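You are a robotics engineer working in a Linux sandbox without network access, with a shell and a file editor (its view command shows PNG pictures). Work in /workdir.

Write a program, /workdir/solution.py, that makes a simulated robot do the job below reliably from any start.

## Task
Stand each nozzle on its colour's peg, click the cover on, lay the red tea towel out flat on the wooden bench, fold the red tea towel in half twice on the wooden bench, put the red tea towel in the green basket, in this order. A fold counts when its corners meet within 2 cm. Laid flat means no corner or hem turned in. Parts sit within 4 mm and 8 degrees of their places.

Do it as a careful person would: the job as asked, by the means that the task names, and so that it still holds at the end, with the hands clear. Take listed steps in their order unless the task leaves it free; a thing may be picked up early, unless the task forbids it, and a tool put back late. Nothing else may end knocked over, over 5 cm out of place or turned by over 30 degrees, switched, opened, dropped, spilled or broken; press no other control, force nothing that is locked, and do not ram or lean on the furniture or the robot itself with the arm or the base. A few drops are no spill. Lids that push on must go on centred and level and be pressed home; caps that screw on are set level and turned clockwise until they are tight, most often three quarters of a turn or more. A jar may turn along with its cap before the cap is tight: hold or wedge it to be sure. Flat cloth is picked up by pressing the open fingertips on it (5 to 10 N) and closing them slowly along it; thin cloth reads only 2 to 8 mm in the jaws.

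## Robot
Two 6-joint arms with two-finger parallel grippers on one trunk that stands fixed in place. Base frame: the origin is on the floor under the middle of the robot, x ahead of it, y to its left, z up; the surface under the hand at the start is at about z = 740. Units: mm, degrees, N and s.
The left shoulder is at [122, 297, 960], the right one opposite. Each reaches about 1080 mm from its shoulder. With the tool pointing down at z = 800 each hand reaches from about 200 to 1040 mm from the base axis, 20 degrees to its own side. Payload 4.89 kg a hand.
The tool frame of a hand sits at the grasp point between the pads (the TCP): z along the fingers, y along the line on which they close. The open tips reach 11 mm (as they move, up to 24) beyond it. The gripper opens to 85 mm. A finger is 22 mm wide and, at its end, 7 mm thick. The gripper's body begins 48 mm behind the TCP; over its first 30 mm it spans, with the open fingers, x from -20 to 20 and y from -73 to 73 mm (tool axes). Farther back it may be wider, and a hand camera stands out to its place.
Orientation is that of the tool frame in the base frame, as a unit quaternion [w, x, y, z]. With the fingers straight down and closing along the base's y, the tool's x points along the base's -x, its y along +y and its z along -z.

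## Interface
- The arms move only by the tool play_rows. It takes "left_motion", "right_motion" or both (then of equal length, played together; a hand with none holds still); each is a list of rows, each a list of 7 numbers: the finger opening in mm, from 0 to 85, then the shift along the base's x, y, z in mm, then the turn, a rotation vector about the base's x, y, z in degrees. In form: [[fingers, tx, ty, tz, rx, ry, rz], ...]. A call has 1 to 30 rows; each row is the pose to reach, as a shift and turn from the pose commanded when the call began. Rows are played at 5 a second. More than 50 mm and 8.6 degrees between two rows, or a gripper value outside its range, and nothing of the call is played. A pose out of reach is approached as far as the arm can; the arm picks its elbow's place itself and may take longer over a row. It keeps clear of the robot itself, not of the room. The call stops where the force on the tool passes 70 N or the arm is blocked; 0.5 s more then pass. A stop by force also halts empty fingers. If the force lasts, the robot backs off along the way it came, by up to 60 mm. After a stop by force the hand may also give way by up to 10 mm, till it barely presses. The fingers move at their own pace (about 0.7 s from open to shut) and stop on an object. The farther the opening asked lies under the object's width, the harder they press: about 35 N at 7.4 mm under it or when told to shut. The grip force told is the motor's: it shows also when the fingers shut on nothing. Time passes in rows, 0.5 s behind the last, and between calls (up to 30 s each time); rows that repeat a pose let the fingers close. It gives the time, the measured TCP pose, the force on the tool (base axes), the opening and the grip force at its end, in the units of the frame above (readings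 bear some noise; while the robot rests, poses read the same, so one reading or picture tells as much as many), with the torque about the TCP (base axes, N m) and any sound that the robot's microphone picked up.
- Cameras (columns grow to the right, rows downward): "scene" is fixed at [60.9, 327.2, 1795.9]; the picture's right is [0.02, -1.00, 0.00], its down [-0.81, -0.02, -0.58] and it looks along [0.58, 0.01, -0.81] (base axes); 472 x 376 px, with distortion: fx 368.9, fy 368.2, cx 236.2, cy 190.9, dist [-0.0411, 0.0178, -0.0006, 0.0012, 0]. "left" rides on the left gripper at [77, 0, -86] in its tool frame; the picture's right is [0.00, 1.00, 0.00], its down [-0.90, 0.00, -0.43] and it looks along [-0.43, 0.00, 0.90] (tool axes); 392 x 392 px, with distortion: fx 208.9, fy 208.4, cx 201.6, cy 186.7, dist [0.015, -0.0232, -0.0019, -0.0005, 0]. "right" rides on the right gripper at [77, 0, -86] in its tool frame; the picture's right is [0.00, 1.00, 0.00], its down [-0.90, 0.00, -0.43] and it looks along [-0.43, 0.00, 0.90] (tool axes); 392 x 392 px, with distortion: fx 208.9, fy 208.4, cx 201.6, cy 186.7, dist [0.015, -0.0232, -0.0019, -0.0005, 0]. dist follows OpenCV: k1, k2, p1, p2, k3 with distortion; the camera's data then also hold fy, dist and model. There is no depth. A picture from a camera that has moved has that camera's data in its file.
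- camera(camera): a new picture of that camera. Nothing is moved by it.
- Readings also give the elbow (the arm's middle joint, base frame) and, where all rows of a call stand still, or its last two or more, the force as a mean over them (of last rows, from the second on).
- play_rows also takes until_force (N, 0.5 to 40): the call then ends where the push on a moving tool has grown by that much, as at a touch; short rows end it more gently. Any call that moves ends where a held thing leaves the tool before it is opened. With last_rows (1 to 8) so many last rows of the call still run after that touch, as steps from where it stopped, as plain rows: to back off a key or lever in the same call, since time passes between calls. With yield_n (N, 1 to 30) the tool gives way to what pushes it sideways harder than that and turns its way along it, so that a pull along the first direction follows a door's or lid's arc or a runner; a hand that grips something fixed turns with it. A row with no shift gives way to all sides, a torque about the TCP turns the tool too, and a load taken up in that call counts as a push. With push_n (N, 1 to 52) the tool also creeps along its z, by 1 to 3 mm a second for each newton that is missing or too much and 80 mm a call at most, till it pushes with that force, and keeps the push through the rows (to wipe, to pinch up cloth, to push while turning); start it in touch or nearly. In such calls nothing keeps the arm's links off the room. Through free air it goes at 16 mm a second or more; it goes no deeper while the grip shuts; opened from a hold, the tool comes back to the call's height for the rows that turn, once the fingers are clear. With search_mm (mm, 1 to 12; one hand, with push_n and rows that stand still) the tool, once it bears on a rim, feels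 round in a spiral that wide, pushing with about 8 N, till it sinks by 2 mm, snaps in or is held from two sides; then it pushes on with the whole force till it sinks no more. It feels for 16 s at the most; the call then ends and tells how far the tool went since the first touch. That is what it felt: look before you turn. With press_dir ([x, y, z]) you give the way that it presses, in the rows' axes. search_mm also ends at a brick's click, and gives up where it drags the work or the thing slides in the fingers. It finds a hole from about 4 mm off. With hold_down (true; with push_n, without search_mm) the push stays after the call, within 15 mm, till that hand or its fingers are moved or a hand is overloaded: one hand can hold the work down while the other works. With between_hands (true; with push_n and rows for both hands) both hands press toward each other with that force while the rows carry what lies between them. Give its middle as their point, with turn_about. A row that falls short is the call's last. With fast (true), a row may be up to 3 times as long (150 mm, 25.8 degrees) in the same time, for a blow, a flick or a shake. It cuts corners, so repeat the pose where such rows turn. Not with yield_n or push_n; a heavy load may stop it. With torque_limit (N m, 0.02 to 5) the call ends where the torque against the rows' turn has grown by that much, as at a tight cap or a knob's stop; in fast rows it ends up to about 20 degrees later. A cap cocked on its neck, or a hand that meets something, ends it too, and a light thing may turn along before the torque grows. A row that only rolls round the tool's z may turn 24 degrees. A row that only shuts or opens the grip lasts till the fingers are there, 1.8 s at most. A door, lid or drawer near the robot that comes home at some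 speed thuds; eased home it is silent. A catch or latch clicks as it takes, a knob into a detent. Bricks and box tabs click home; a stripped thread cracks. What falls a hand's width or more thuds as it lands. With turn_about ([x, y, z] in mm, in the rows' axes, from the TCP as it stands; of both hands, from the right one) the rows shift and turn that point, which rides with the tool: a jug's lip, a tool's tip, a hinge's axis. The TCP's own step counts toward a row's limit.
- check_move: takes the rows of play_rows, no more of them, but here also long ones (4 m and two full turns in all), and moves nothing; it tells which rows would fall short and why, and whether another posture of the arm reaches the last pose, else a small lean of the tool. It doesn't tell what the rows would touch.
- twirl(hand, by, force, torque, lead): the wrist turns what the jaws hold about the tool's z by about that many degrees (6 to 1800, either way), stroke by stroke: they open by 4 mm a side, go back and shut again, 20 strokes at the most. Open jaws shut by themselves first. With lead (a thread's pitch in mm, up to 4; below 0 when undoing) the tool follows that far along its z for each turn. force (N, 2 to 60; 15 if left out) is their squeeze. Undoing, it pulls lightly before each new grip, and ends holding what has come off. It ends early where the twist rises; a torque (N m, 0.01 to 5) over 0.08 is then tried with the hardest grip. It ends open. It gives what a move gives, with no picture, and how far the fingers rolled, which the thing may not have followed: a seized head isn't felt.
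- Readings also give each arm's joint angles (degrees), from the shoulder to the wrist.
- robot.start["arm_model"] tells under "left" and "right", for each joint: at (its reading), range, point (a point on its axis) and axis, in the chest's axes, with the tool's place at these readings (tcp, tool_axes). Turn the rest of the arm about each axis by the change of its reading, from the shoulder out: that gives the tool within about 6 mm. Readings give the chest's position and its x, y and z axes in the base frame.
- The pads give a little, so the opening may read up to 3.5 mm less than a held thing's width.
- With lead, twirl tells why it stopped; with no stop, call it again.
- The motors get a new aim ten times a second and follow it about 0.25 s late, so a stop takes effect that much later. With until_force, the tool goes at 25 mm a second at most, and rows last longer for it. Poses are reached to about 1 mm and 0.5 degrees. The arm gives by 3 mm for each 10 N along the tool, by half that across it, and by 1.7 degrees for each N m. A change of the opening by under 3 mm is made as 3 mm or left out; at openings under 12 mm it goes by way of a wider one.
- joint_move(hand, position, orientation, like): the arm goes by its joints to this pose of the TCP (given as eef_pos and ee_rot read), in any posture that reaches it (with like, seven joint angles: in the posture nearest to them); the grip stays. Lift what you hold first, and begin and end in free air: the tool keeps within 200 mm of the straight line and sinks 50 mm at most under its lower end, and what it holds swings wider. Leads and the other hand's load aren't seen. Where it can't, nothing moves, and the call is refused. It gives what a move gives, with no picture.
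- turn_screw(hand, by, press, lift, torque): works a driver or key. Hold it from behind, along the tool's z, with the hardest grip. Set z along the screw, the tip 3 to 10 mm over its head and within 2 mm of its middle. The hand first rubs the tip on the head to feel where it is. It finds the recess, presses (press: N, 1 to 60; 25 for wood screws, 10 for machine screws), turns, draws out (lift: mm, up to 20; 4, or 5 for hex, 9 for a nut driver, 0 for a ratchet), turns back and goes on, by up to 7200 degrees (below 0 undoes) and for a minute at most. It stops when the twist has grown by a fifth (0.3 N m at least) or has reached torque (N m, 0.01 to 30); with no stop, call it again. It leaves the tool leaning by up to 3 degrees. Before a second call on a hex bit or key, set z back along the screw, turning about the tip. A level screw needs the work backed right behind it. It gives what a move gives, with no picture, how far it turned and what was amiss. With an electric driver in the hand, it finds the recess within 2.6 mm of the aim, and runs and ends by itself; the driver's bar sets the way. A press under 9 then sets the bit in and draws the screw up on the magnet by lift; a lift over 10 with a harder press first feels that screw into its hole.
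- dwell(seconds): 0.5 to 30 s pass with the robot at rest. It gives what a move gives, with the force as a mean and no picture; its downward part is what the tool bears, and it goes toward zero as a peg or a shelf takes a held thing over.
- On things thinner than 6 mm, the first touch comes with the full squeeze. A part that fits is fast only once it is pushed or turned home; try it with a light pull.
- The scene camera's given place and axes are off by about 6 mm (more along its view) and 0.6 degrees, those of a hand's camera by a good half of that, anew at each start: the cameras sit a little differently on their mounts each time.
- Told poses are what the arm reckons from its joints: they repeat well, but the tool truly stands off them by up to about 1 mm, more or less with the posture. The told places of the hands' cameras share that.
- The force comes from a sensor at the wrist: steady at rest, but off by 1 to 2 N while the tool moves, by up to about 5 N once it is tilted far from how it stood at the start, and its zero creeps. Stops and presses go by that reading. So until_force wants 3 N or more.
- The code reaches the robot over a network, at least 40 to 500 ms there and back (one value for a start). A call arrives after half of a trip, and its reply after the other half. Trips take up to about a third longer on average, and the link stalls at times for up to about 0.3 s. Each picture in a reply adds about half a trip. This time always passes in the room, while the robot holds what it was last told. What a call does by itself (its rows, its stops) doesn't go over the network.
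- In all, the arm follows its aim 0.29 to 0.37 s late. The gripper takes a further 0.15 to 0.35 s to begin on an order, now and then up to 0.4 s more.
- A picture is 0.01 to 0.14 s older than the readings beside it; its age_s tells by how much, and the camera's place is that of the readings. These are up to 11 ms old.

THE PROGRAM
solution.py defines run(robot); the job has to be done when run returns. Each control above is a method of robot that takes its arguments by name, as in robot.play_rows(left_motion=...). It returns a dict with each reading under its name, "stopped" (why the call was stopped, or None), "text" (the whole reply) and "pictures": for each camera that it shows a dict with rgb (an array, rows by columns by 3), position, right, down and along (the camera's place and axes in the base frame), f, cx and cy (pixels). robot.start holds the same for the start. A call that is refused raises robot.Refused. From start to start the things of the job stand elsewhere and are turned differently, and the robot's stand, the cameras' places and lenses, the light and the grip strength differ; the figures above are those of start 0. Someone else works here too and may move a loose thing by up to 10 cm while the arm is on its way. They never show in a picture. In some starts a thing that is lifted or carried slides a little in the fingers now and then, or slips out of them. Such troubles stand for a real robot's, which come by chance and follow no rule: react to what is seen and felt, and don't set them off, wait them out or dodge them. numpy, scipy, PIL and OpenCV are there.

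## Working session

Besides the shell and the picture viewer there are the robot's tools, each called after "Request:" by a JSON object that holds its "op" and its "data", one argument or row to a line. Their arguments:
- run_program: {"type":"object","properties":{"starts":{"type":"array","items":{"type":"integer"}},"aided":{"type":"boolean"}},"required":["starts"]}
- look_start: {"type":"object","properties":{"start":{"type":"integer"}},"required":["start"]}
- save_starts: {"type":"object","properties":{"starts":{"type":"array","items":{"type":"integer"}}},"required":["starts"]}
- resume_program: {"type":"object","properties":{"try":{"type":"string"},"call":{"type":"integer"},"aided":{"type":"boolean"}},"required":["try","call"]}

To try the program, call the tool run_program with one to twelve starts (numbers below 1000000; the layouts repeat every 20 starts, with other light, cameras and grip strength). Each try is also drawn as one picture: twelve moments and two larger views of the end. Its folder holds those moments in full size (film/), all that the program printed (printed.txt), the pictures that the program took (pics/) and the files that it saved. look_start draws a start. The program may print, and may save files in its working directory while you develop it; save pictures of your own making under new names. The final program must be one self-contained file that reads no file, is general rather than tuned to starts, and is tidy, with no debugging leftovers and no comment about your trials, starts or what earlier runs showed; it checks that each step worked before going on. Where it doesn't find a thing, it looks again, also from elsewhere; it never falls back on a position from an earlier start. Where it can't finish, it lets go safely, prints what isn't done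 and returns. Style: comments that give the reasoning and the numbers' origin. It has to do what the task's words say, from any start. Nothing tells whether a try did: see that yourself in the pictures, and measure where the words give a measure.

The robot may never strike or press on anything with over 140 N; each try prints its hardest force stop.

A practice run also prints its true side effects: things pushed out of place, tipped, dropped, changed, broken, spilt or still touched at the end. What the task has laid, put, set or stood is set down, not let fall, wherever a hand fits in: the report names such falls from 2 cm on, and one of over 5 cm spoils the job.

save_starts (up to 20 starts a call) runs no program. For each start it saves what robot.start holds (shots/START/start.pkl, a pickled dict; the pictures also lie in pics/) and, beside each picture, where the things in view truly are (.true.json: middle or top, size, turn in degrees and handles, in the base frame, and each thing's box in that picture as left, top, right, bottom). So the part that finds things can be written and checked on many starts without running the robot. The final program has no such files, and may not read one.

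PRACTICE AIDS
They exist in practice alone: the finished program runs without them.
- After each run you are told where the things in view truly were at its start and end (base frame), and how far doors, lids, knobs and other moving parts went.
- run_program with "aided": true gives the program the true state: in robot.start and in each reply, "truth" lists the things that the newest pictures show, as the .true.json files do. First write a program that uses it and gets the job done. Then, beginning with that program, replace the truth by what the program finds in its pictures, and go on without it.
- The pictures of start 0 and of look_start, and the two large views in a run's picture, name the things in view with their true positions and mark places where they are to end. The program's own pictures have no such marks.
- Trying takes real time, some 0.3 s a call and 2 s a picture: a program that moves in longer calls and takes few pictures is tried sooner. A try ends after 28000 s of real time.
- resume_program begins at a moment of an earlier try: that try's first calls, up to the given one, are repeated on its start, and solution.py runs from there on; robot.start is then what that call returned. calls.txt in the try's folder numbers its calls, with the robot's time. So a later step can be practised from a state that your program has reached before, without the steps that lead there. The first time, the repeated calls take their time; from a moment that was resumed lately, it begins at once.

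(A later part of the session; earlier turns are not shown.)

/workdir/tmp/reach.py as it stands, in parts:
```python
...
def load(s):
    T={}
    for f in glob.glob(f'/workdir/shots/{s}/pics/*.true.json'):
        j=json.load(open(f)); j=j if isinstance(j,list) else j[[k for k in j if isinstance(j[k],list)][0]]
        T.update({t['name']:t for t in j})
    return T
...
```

View /tmp/m.jpg

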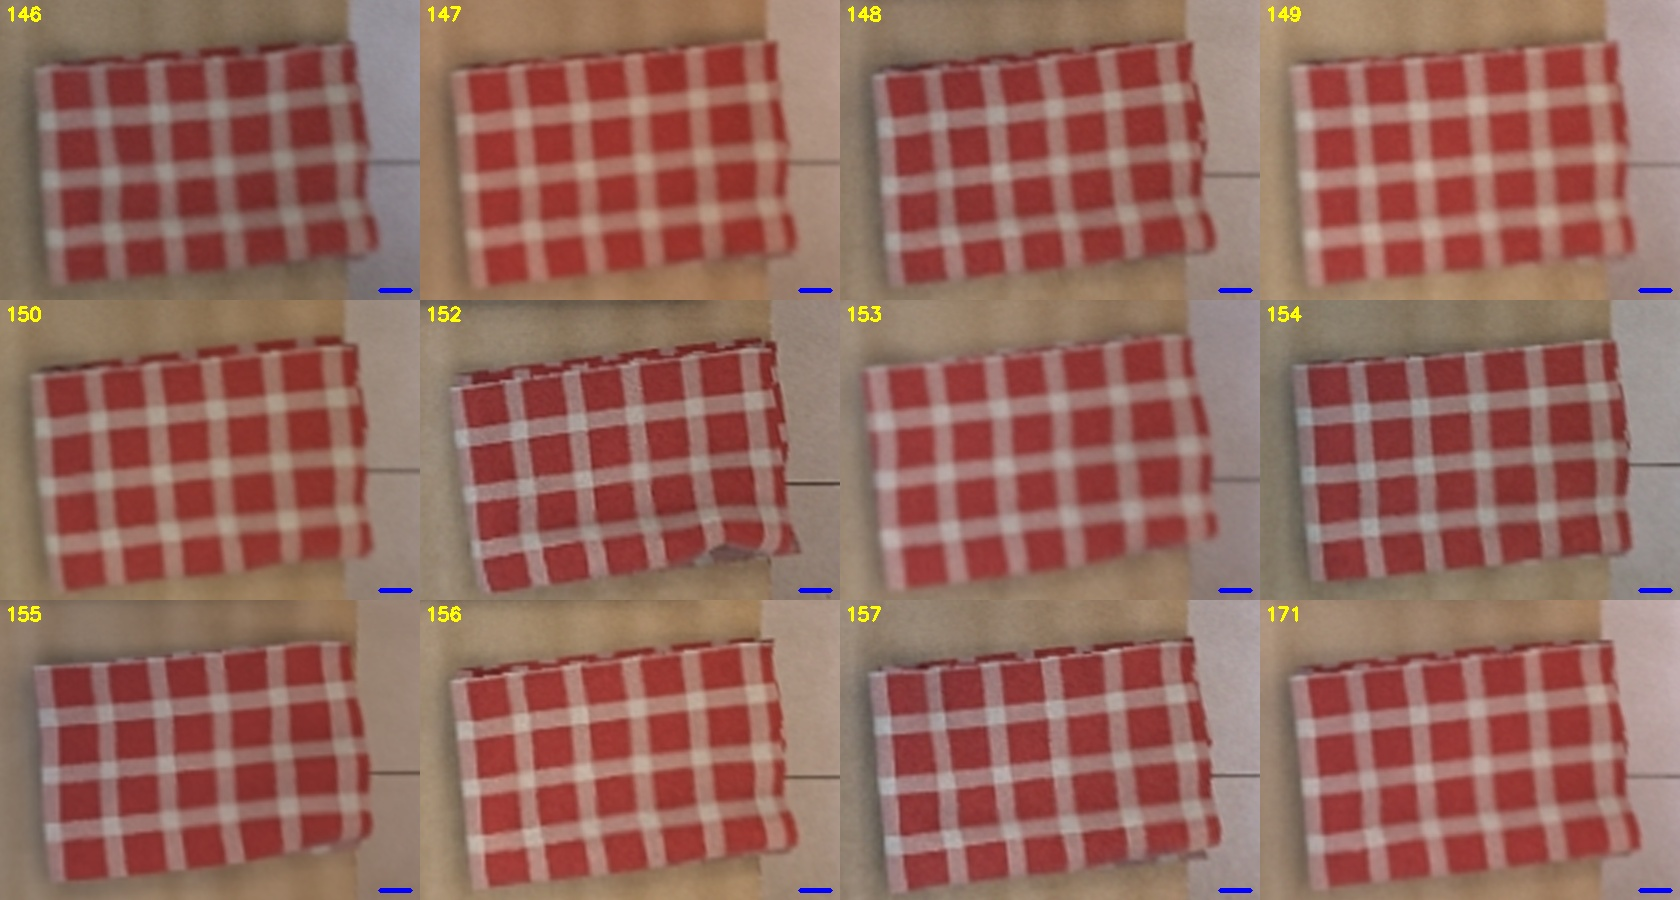

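View /tmp/flat.jpg

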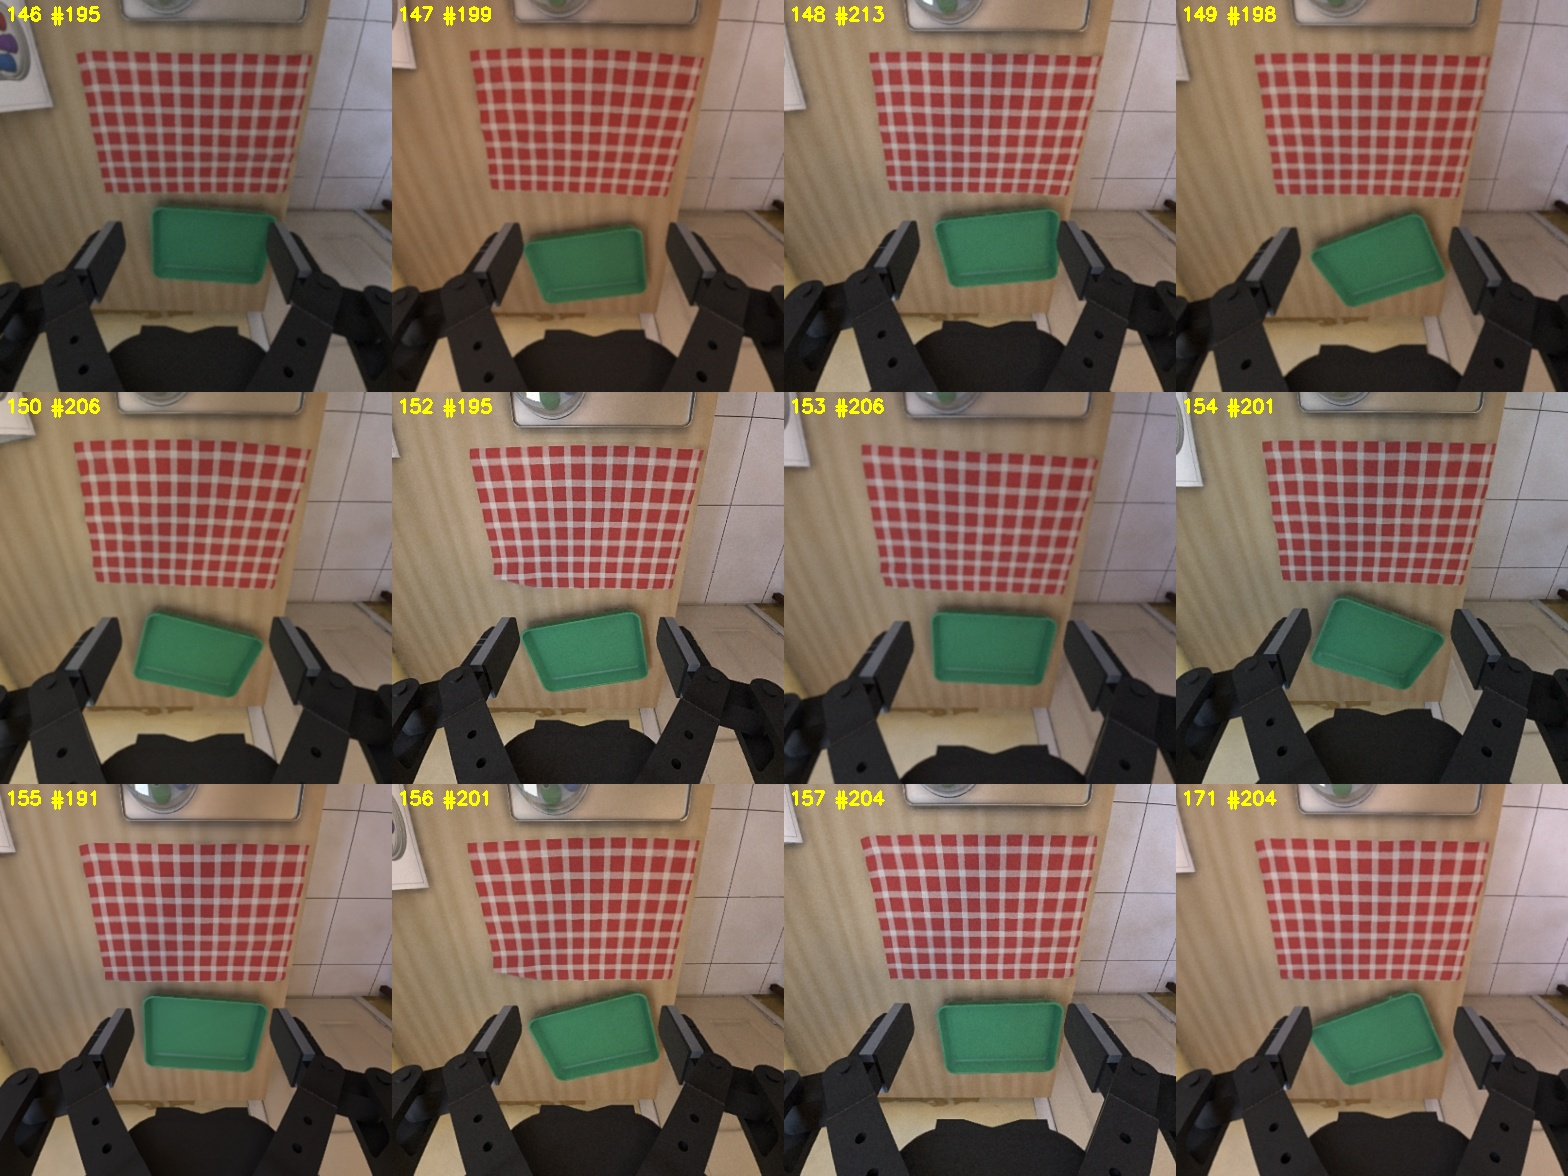

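```bash
cd /workdir && python3 dev/seq.py runs/166_start152 195 750,440 1.8 270 && cp /tmp/seq.jpg /tmp/s1.jpg && python3 dev/seq.py runs/166_start156 201 820,510 1.8 276 && python3 -c "
import cv2,numpy as np
a,b=cv2.imread('/tmp/s1.jpg'),cv2.imread('/tmp/seq.jpg'); cv2.imwrite('/tmp/a.jpg',np.vstack([a,b]))"; grep -il "left the tool\|thud\|slip" runs/16[46]_start*/calls.txt; cut -d' ' -f4- runs/16[46]_start*/calls.txt | sort | uniq -c | sort -rn | head; for d in runs/16[46]_start*; do python3 - $d <<'EOF'
import sys,glob,json
d=sys.argv[1]; fs=sorted(glob.glob(d+'/pics/*_left.json')); js=[json.load(open(f)) for f in fs]; js=[j.get('camera',j) for j in js]
import numpy as np
P=np.array([j['position'] for j in js]); first=next(i for i,p in enumerate(P) if p[2]>1180 and i>10)
print(d.split('start')[-1],'pictures before towel',first,'hem grips',int((P[first:,2]<800).sum()),end=' | ')
EOF
done
```

```text
   5086 play_rows
   1360 camera
    449 check_move
132 pictures before towel 24 hem grips 1 | 133 pictures before towel 24 hem grips 1 | 134 pictures before towel 24 hem grips 1 | 135 pictures before towel 28 hem grips 1 | 138 pictures before towel 29 hem grips 1 | 139 pictures before towel 24 hem grips 1 | 140 pictures before towel 29 hem grips 1 | 141 pictures before towel 24 hem grips 1 | 142 pictures before towel 24 hem grips 1 | 143 pictures before towel 24 hem grips 0 | 144 pictures before towel 24 hem grips 1 | 145 pictures before towel 24 hem grips 1 | 146 pictures before towel 24 hem grips 1 | 147 pictures before towel 28 hem grips 1 | 148 pictures before towel 28 hem grips 1 | 149 pictures before towel 25 hem grips 1 | 150 pictures before towel 29 hem grips 1 | 152 pictures before towel 24 hem grips 1 | 153 pictures before towel 28 hem grips 1 | 154 pictures before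 towel 24 hem grips 1 | 155 pictures before towel 24 hem grips 1 | 156 pictures before towel 24 hem grips 1 | 157 pictures before towel 28 hem grips 1 | 171 pictures before towel 24 hem grips 1 | 
```

View /tmp/a.jpg

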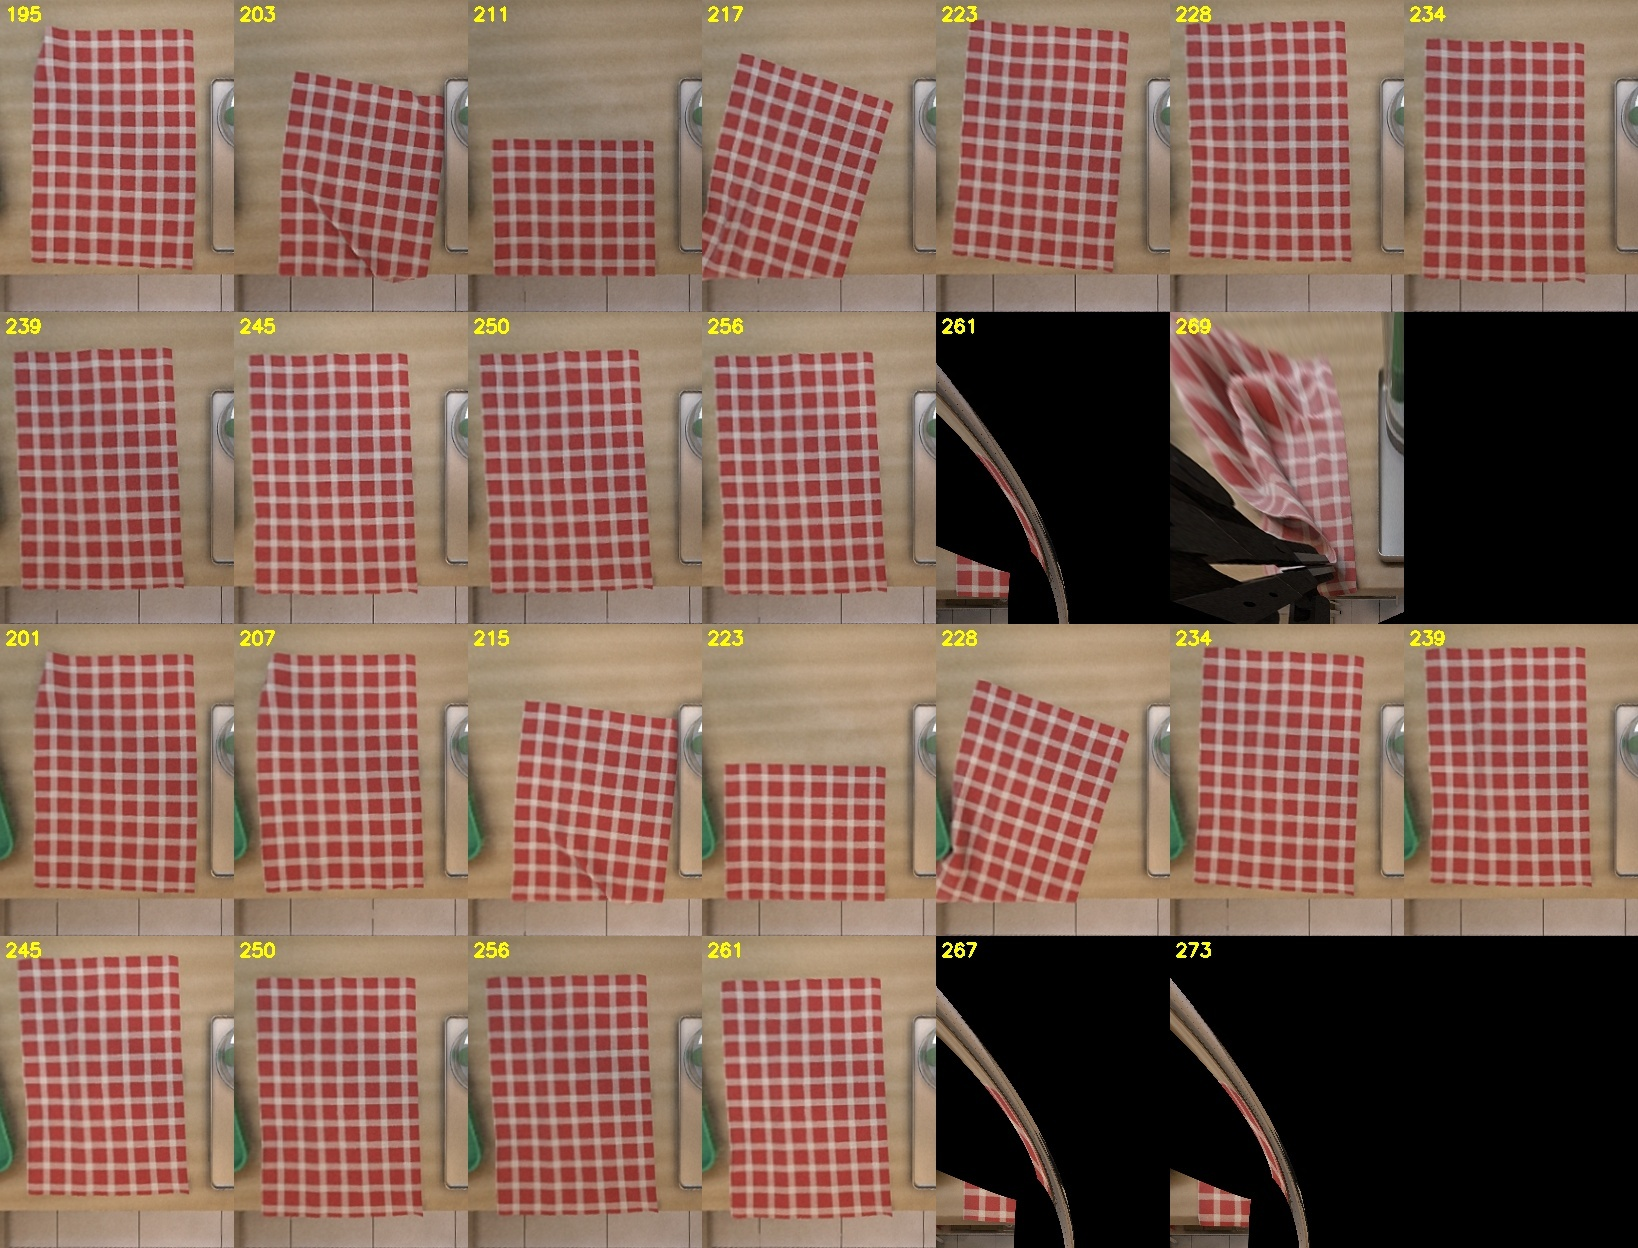

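```bash
cd /workdir && python3 - <<'EOF'
import glob,json,cv2,numpy as np
rows=[]
for s in (146,135,138,140,147,148,149,150,153,157):
    d=glob.glob('runs/16[46]_start%d'%s)[0]; fs=sorted(glob.glob(d+'/pics/*_left.png'))
    P=np.array([(lambda j:j.get('camera',j))(json.load(open(f[:-3]+'json')))['position'] for f in fs]); first=next(i for i,p in enumerate(P) if p[2]>1180 and i>10)
    print(s,[f.split('/')[-1][:3] for f in fs[1:first]])
    ims=[cv2.resize(cv2.imread(f)[:300,46:346],(170,170),interpolation=cv2.INTER_AREA) for f in fs[first-10:first]]
    cv2.putText(ims[0],str(s),(3,18),0,0.6,(0,255,255),2); rows.append(np.hstack(ims))
cv2.imwrite('/tmp/a.jpg',np.vstack(rows))
# last overview of the open towel before the fold, run 164
t=[]
for d in sorted(glob.glob('runs/164_start*')):
    if d.endswith('143'): continue
    fs=sorted(glob.glob(d+'/pics/*_left.png')); P=np.array([(lambda j:j.get('camera',j))(json.load(open(f[:-3]+'json')))['position'] for f in fs])
    low=max(i for i,p in enumerate(P) if p[2]<800); k=max(i for i in range(low) if 880<P[i][2]<920); 
    while P[k][2]<1150: k-=1
    im=cv2.imread(fs[k])[30:230,50:350]; im=cv2.resize(im,(420,280),interpolation=cv2.INTER_CUBIC); cv2.putText(im,d[-3:],(3,18),0,0.6,(0,255,255),2); t.append(im)
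t.append(t[0]*0); cv2.imwrite('/tmp/flat.jpg',np.vstack([np.hstack(t[i:i+4]) for i in (0,4,8)]))
EOF
sed -n '/^def click_cover/,/^def park/p' solution.py | head -70
```

```text
146 ['003', '006', '008', '011', '013', '016', '018', '021', '023', '031', '040', '048', '057', '064', '073', '081', '089', '097', '105', '112', '121', '123', '134']
135 ['004', '006', '009', '011', '014', '016', '019', '021', '024', '032', '041', '049', '058', '065', '075', '082', '091', '098', '107', '114', '122', '124', '137', '140', '142', '144', '155']
138 ['003', '006', '008', '011', '013', '016', '018', '021', '023', '031', '040', '047', '056', '063', '072', '074', '082', '090', '095', '102', '111', '113', '115', '118', '125', '133', '135', '146']
140 ['004', '006', '009', '011', '014', '016', '019', '021', '024', '033', '035', '043', '052', '060', '069', '077', '085', '093', '101', '108', '117', '119', '122', '124', '131', '139', '141', '152']
147 ['004', '006', '009', '011', '014', '016', '019', '021', '024', '032', '041', '043', '051', '060', '068', '077', '084', '093', '100', '109', '111', '113', '116', '123', '131', '133', '144']
148 ['003', '006', '009', '011', '014', '016', '019', '021', '024', '032', '041', '043', '051', '060', '068', '077', '085', '093', '101', '109', '112', '114', '116', '123', '131', '134', '145']
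149 ['004', '006', '009', '011', '014', '016', '019', '021', '024', '032', '041', '049', '058', '065', '074', '082', '090', '098', '106', '113', '122', '124', '126', '137']
150 ['004', '006', '009', '011', '014', '016', '019', '021', '024', '032', '041', '049', '058', '065', '074', '082', '090', '097', '106', '114', '117', '119', '121', '124', '131', '139', '141', '152']
153 ['004', '006', '009', '011', '014', '016', '019', '021', '024', '026', '034', '043', '051', '060', '068', '077', '084', '093', '100', '109', '111', '113', '116', '123', '131', '133', '144']
157 ['003', '006', '008', '011', '013', '016', '018', '021', '023', '031', '040', '048', '056', '064', '073', '080', '089', '096', '105', '107', '110', '112', '114', '122', '130', '132', '143']
def click_cover(arm, case, near):
    """Carry the cover over the nozzles and click it on.  Returns the case as last seen.

    If it slips out it may land anywhere, even on the case, and is sought anew.
    """
    home = near = locate_cover(arm, case, near)
    for _ in range(6):
        clicked = take_knob(arm, near) and try_cover(arm, case, near, home)
        arm.grip(45)
        arm.go((at(arm.position[:2], CLEAR + 40), None), rest=0)
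        if clicked:
            return case
        near = locate_cover(arm, case, home)
        if distance(near, case.centre) > 2 * CASE_RADIUS - 8:
            case = find_case(arm, case.centre)
            if case.empty():
                case, near = fill_case(arm, case)
            near = locate_cover(arm, case, near)
    raise Failed("the cover did not click on")


def park(arm):
```

View /tmp/a.jpg

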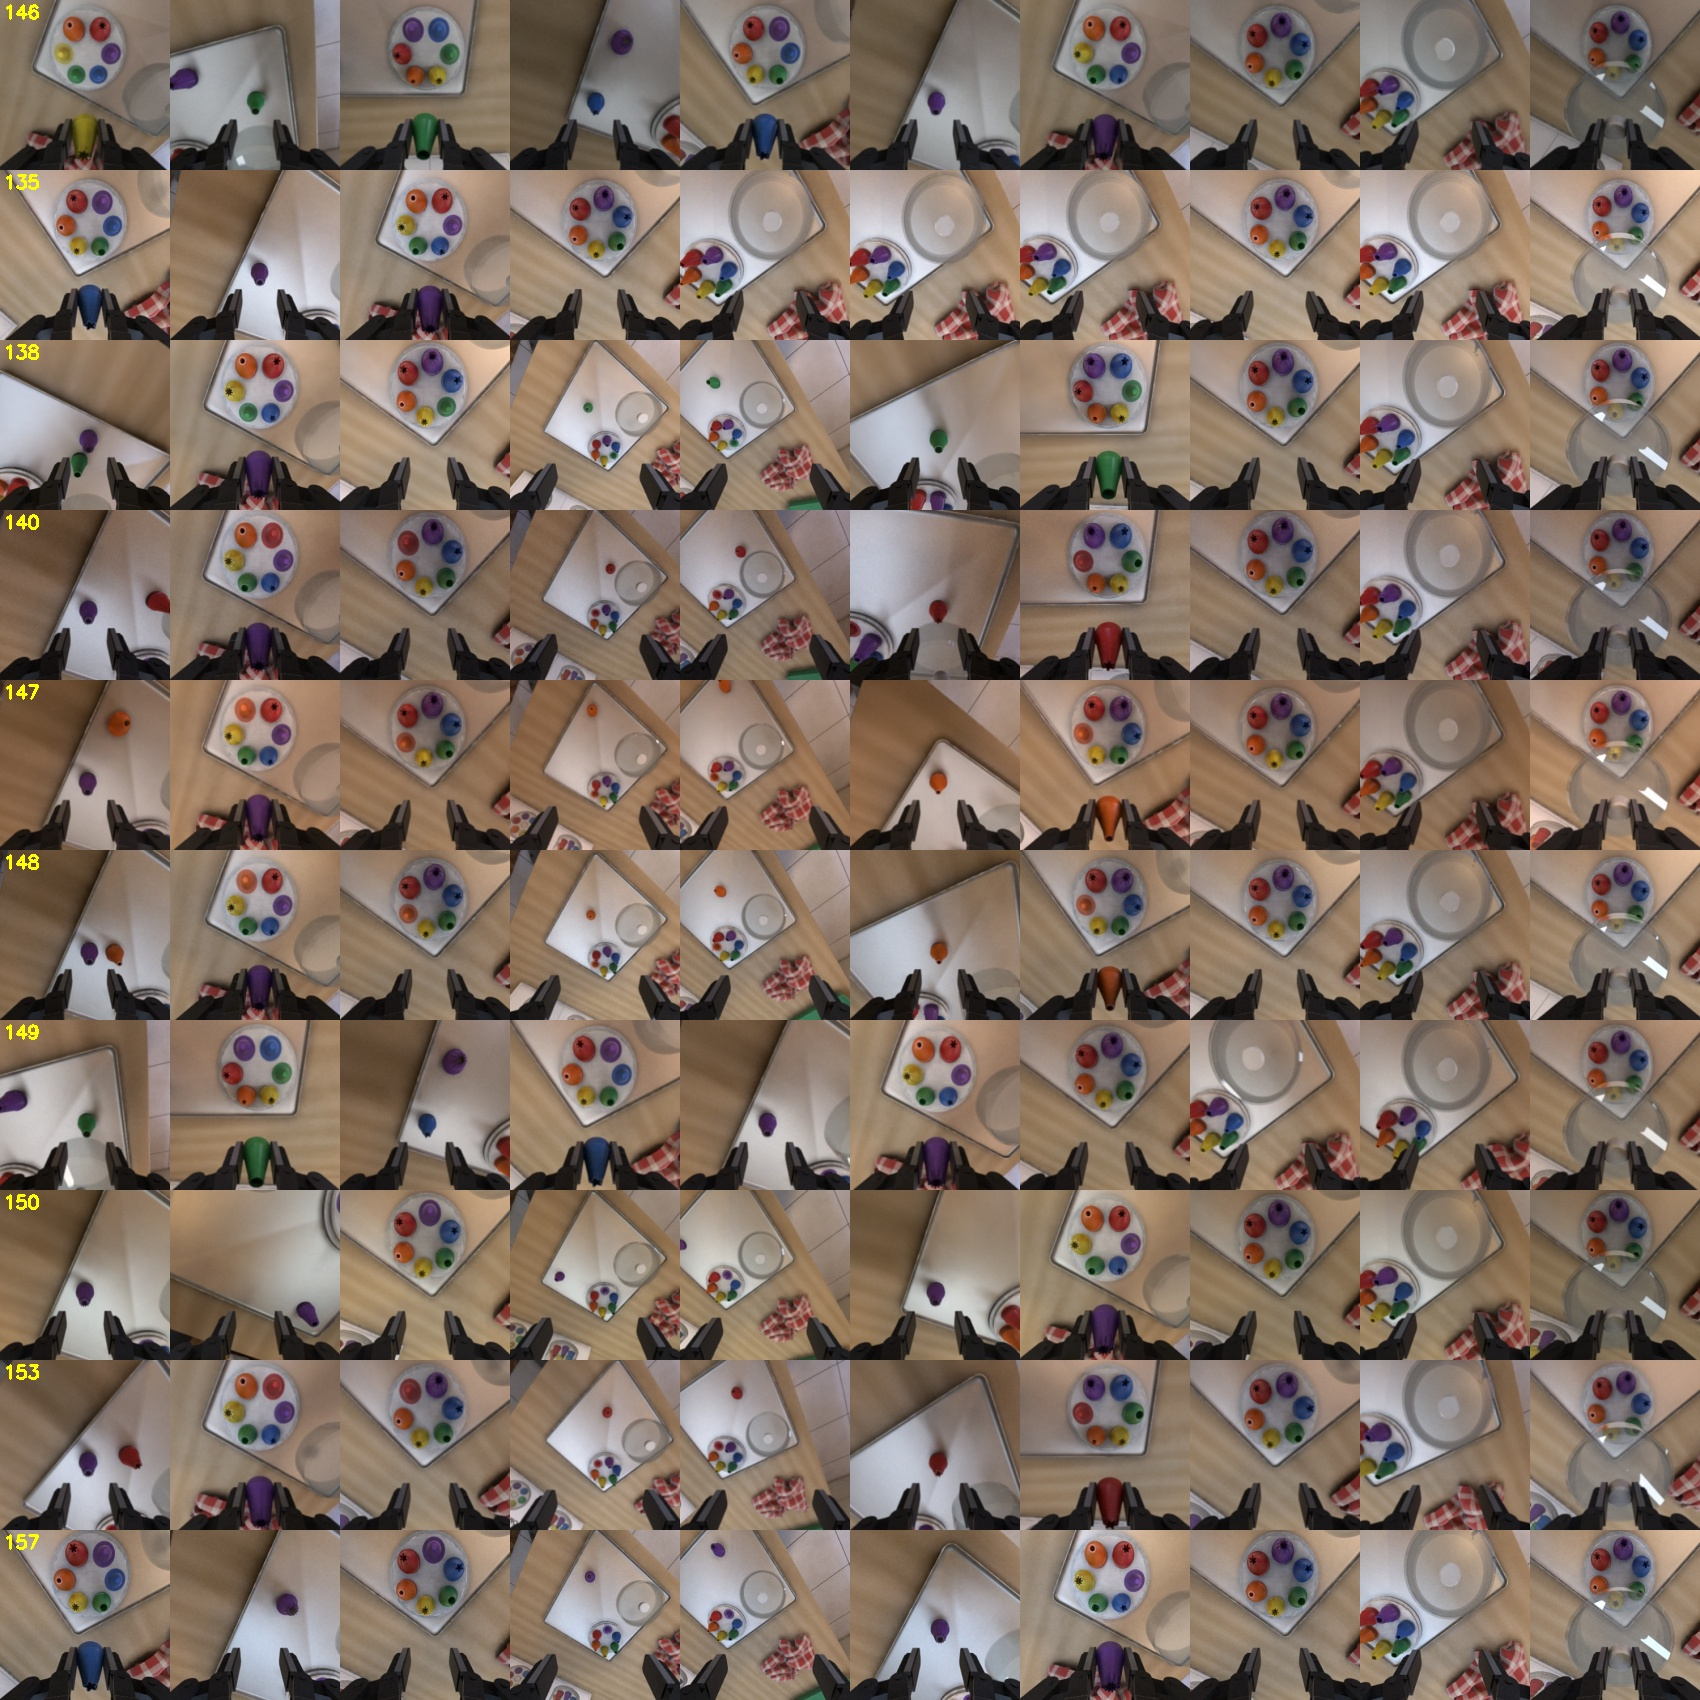

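View /tmp/flat.jpg

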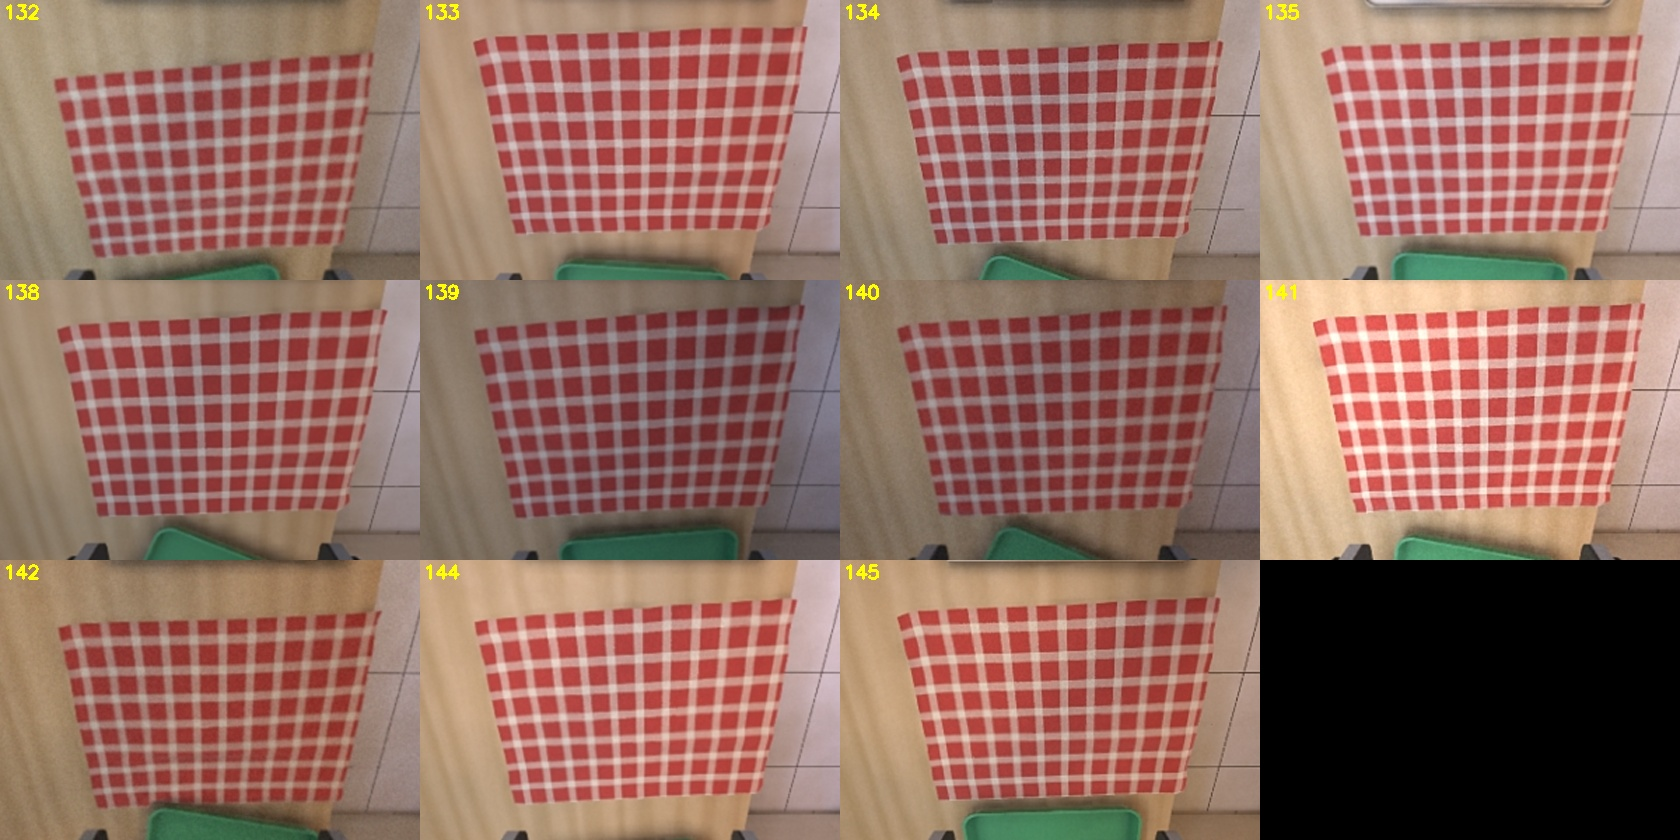

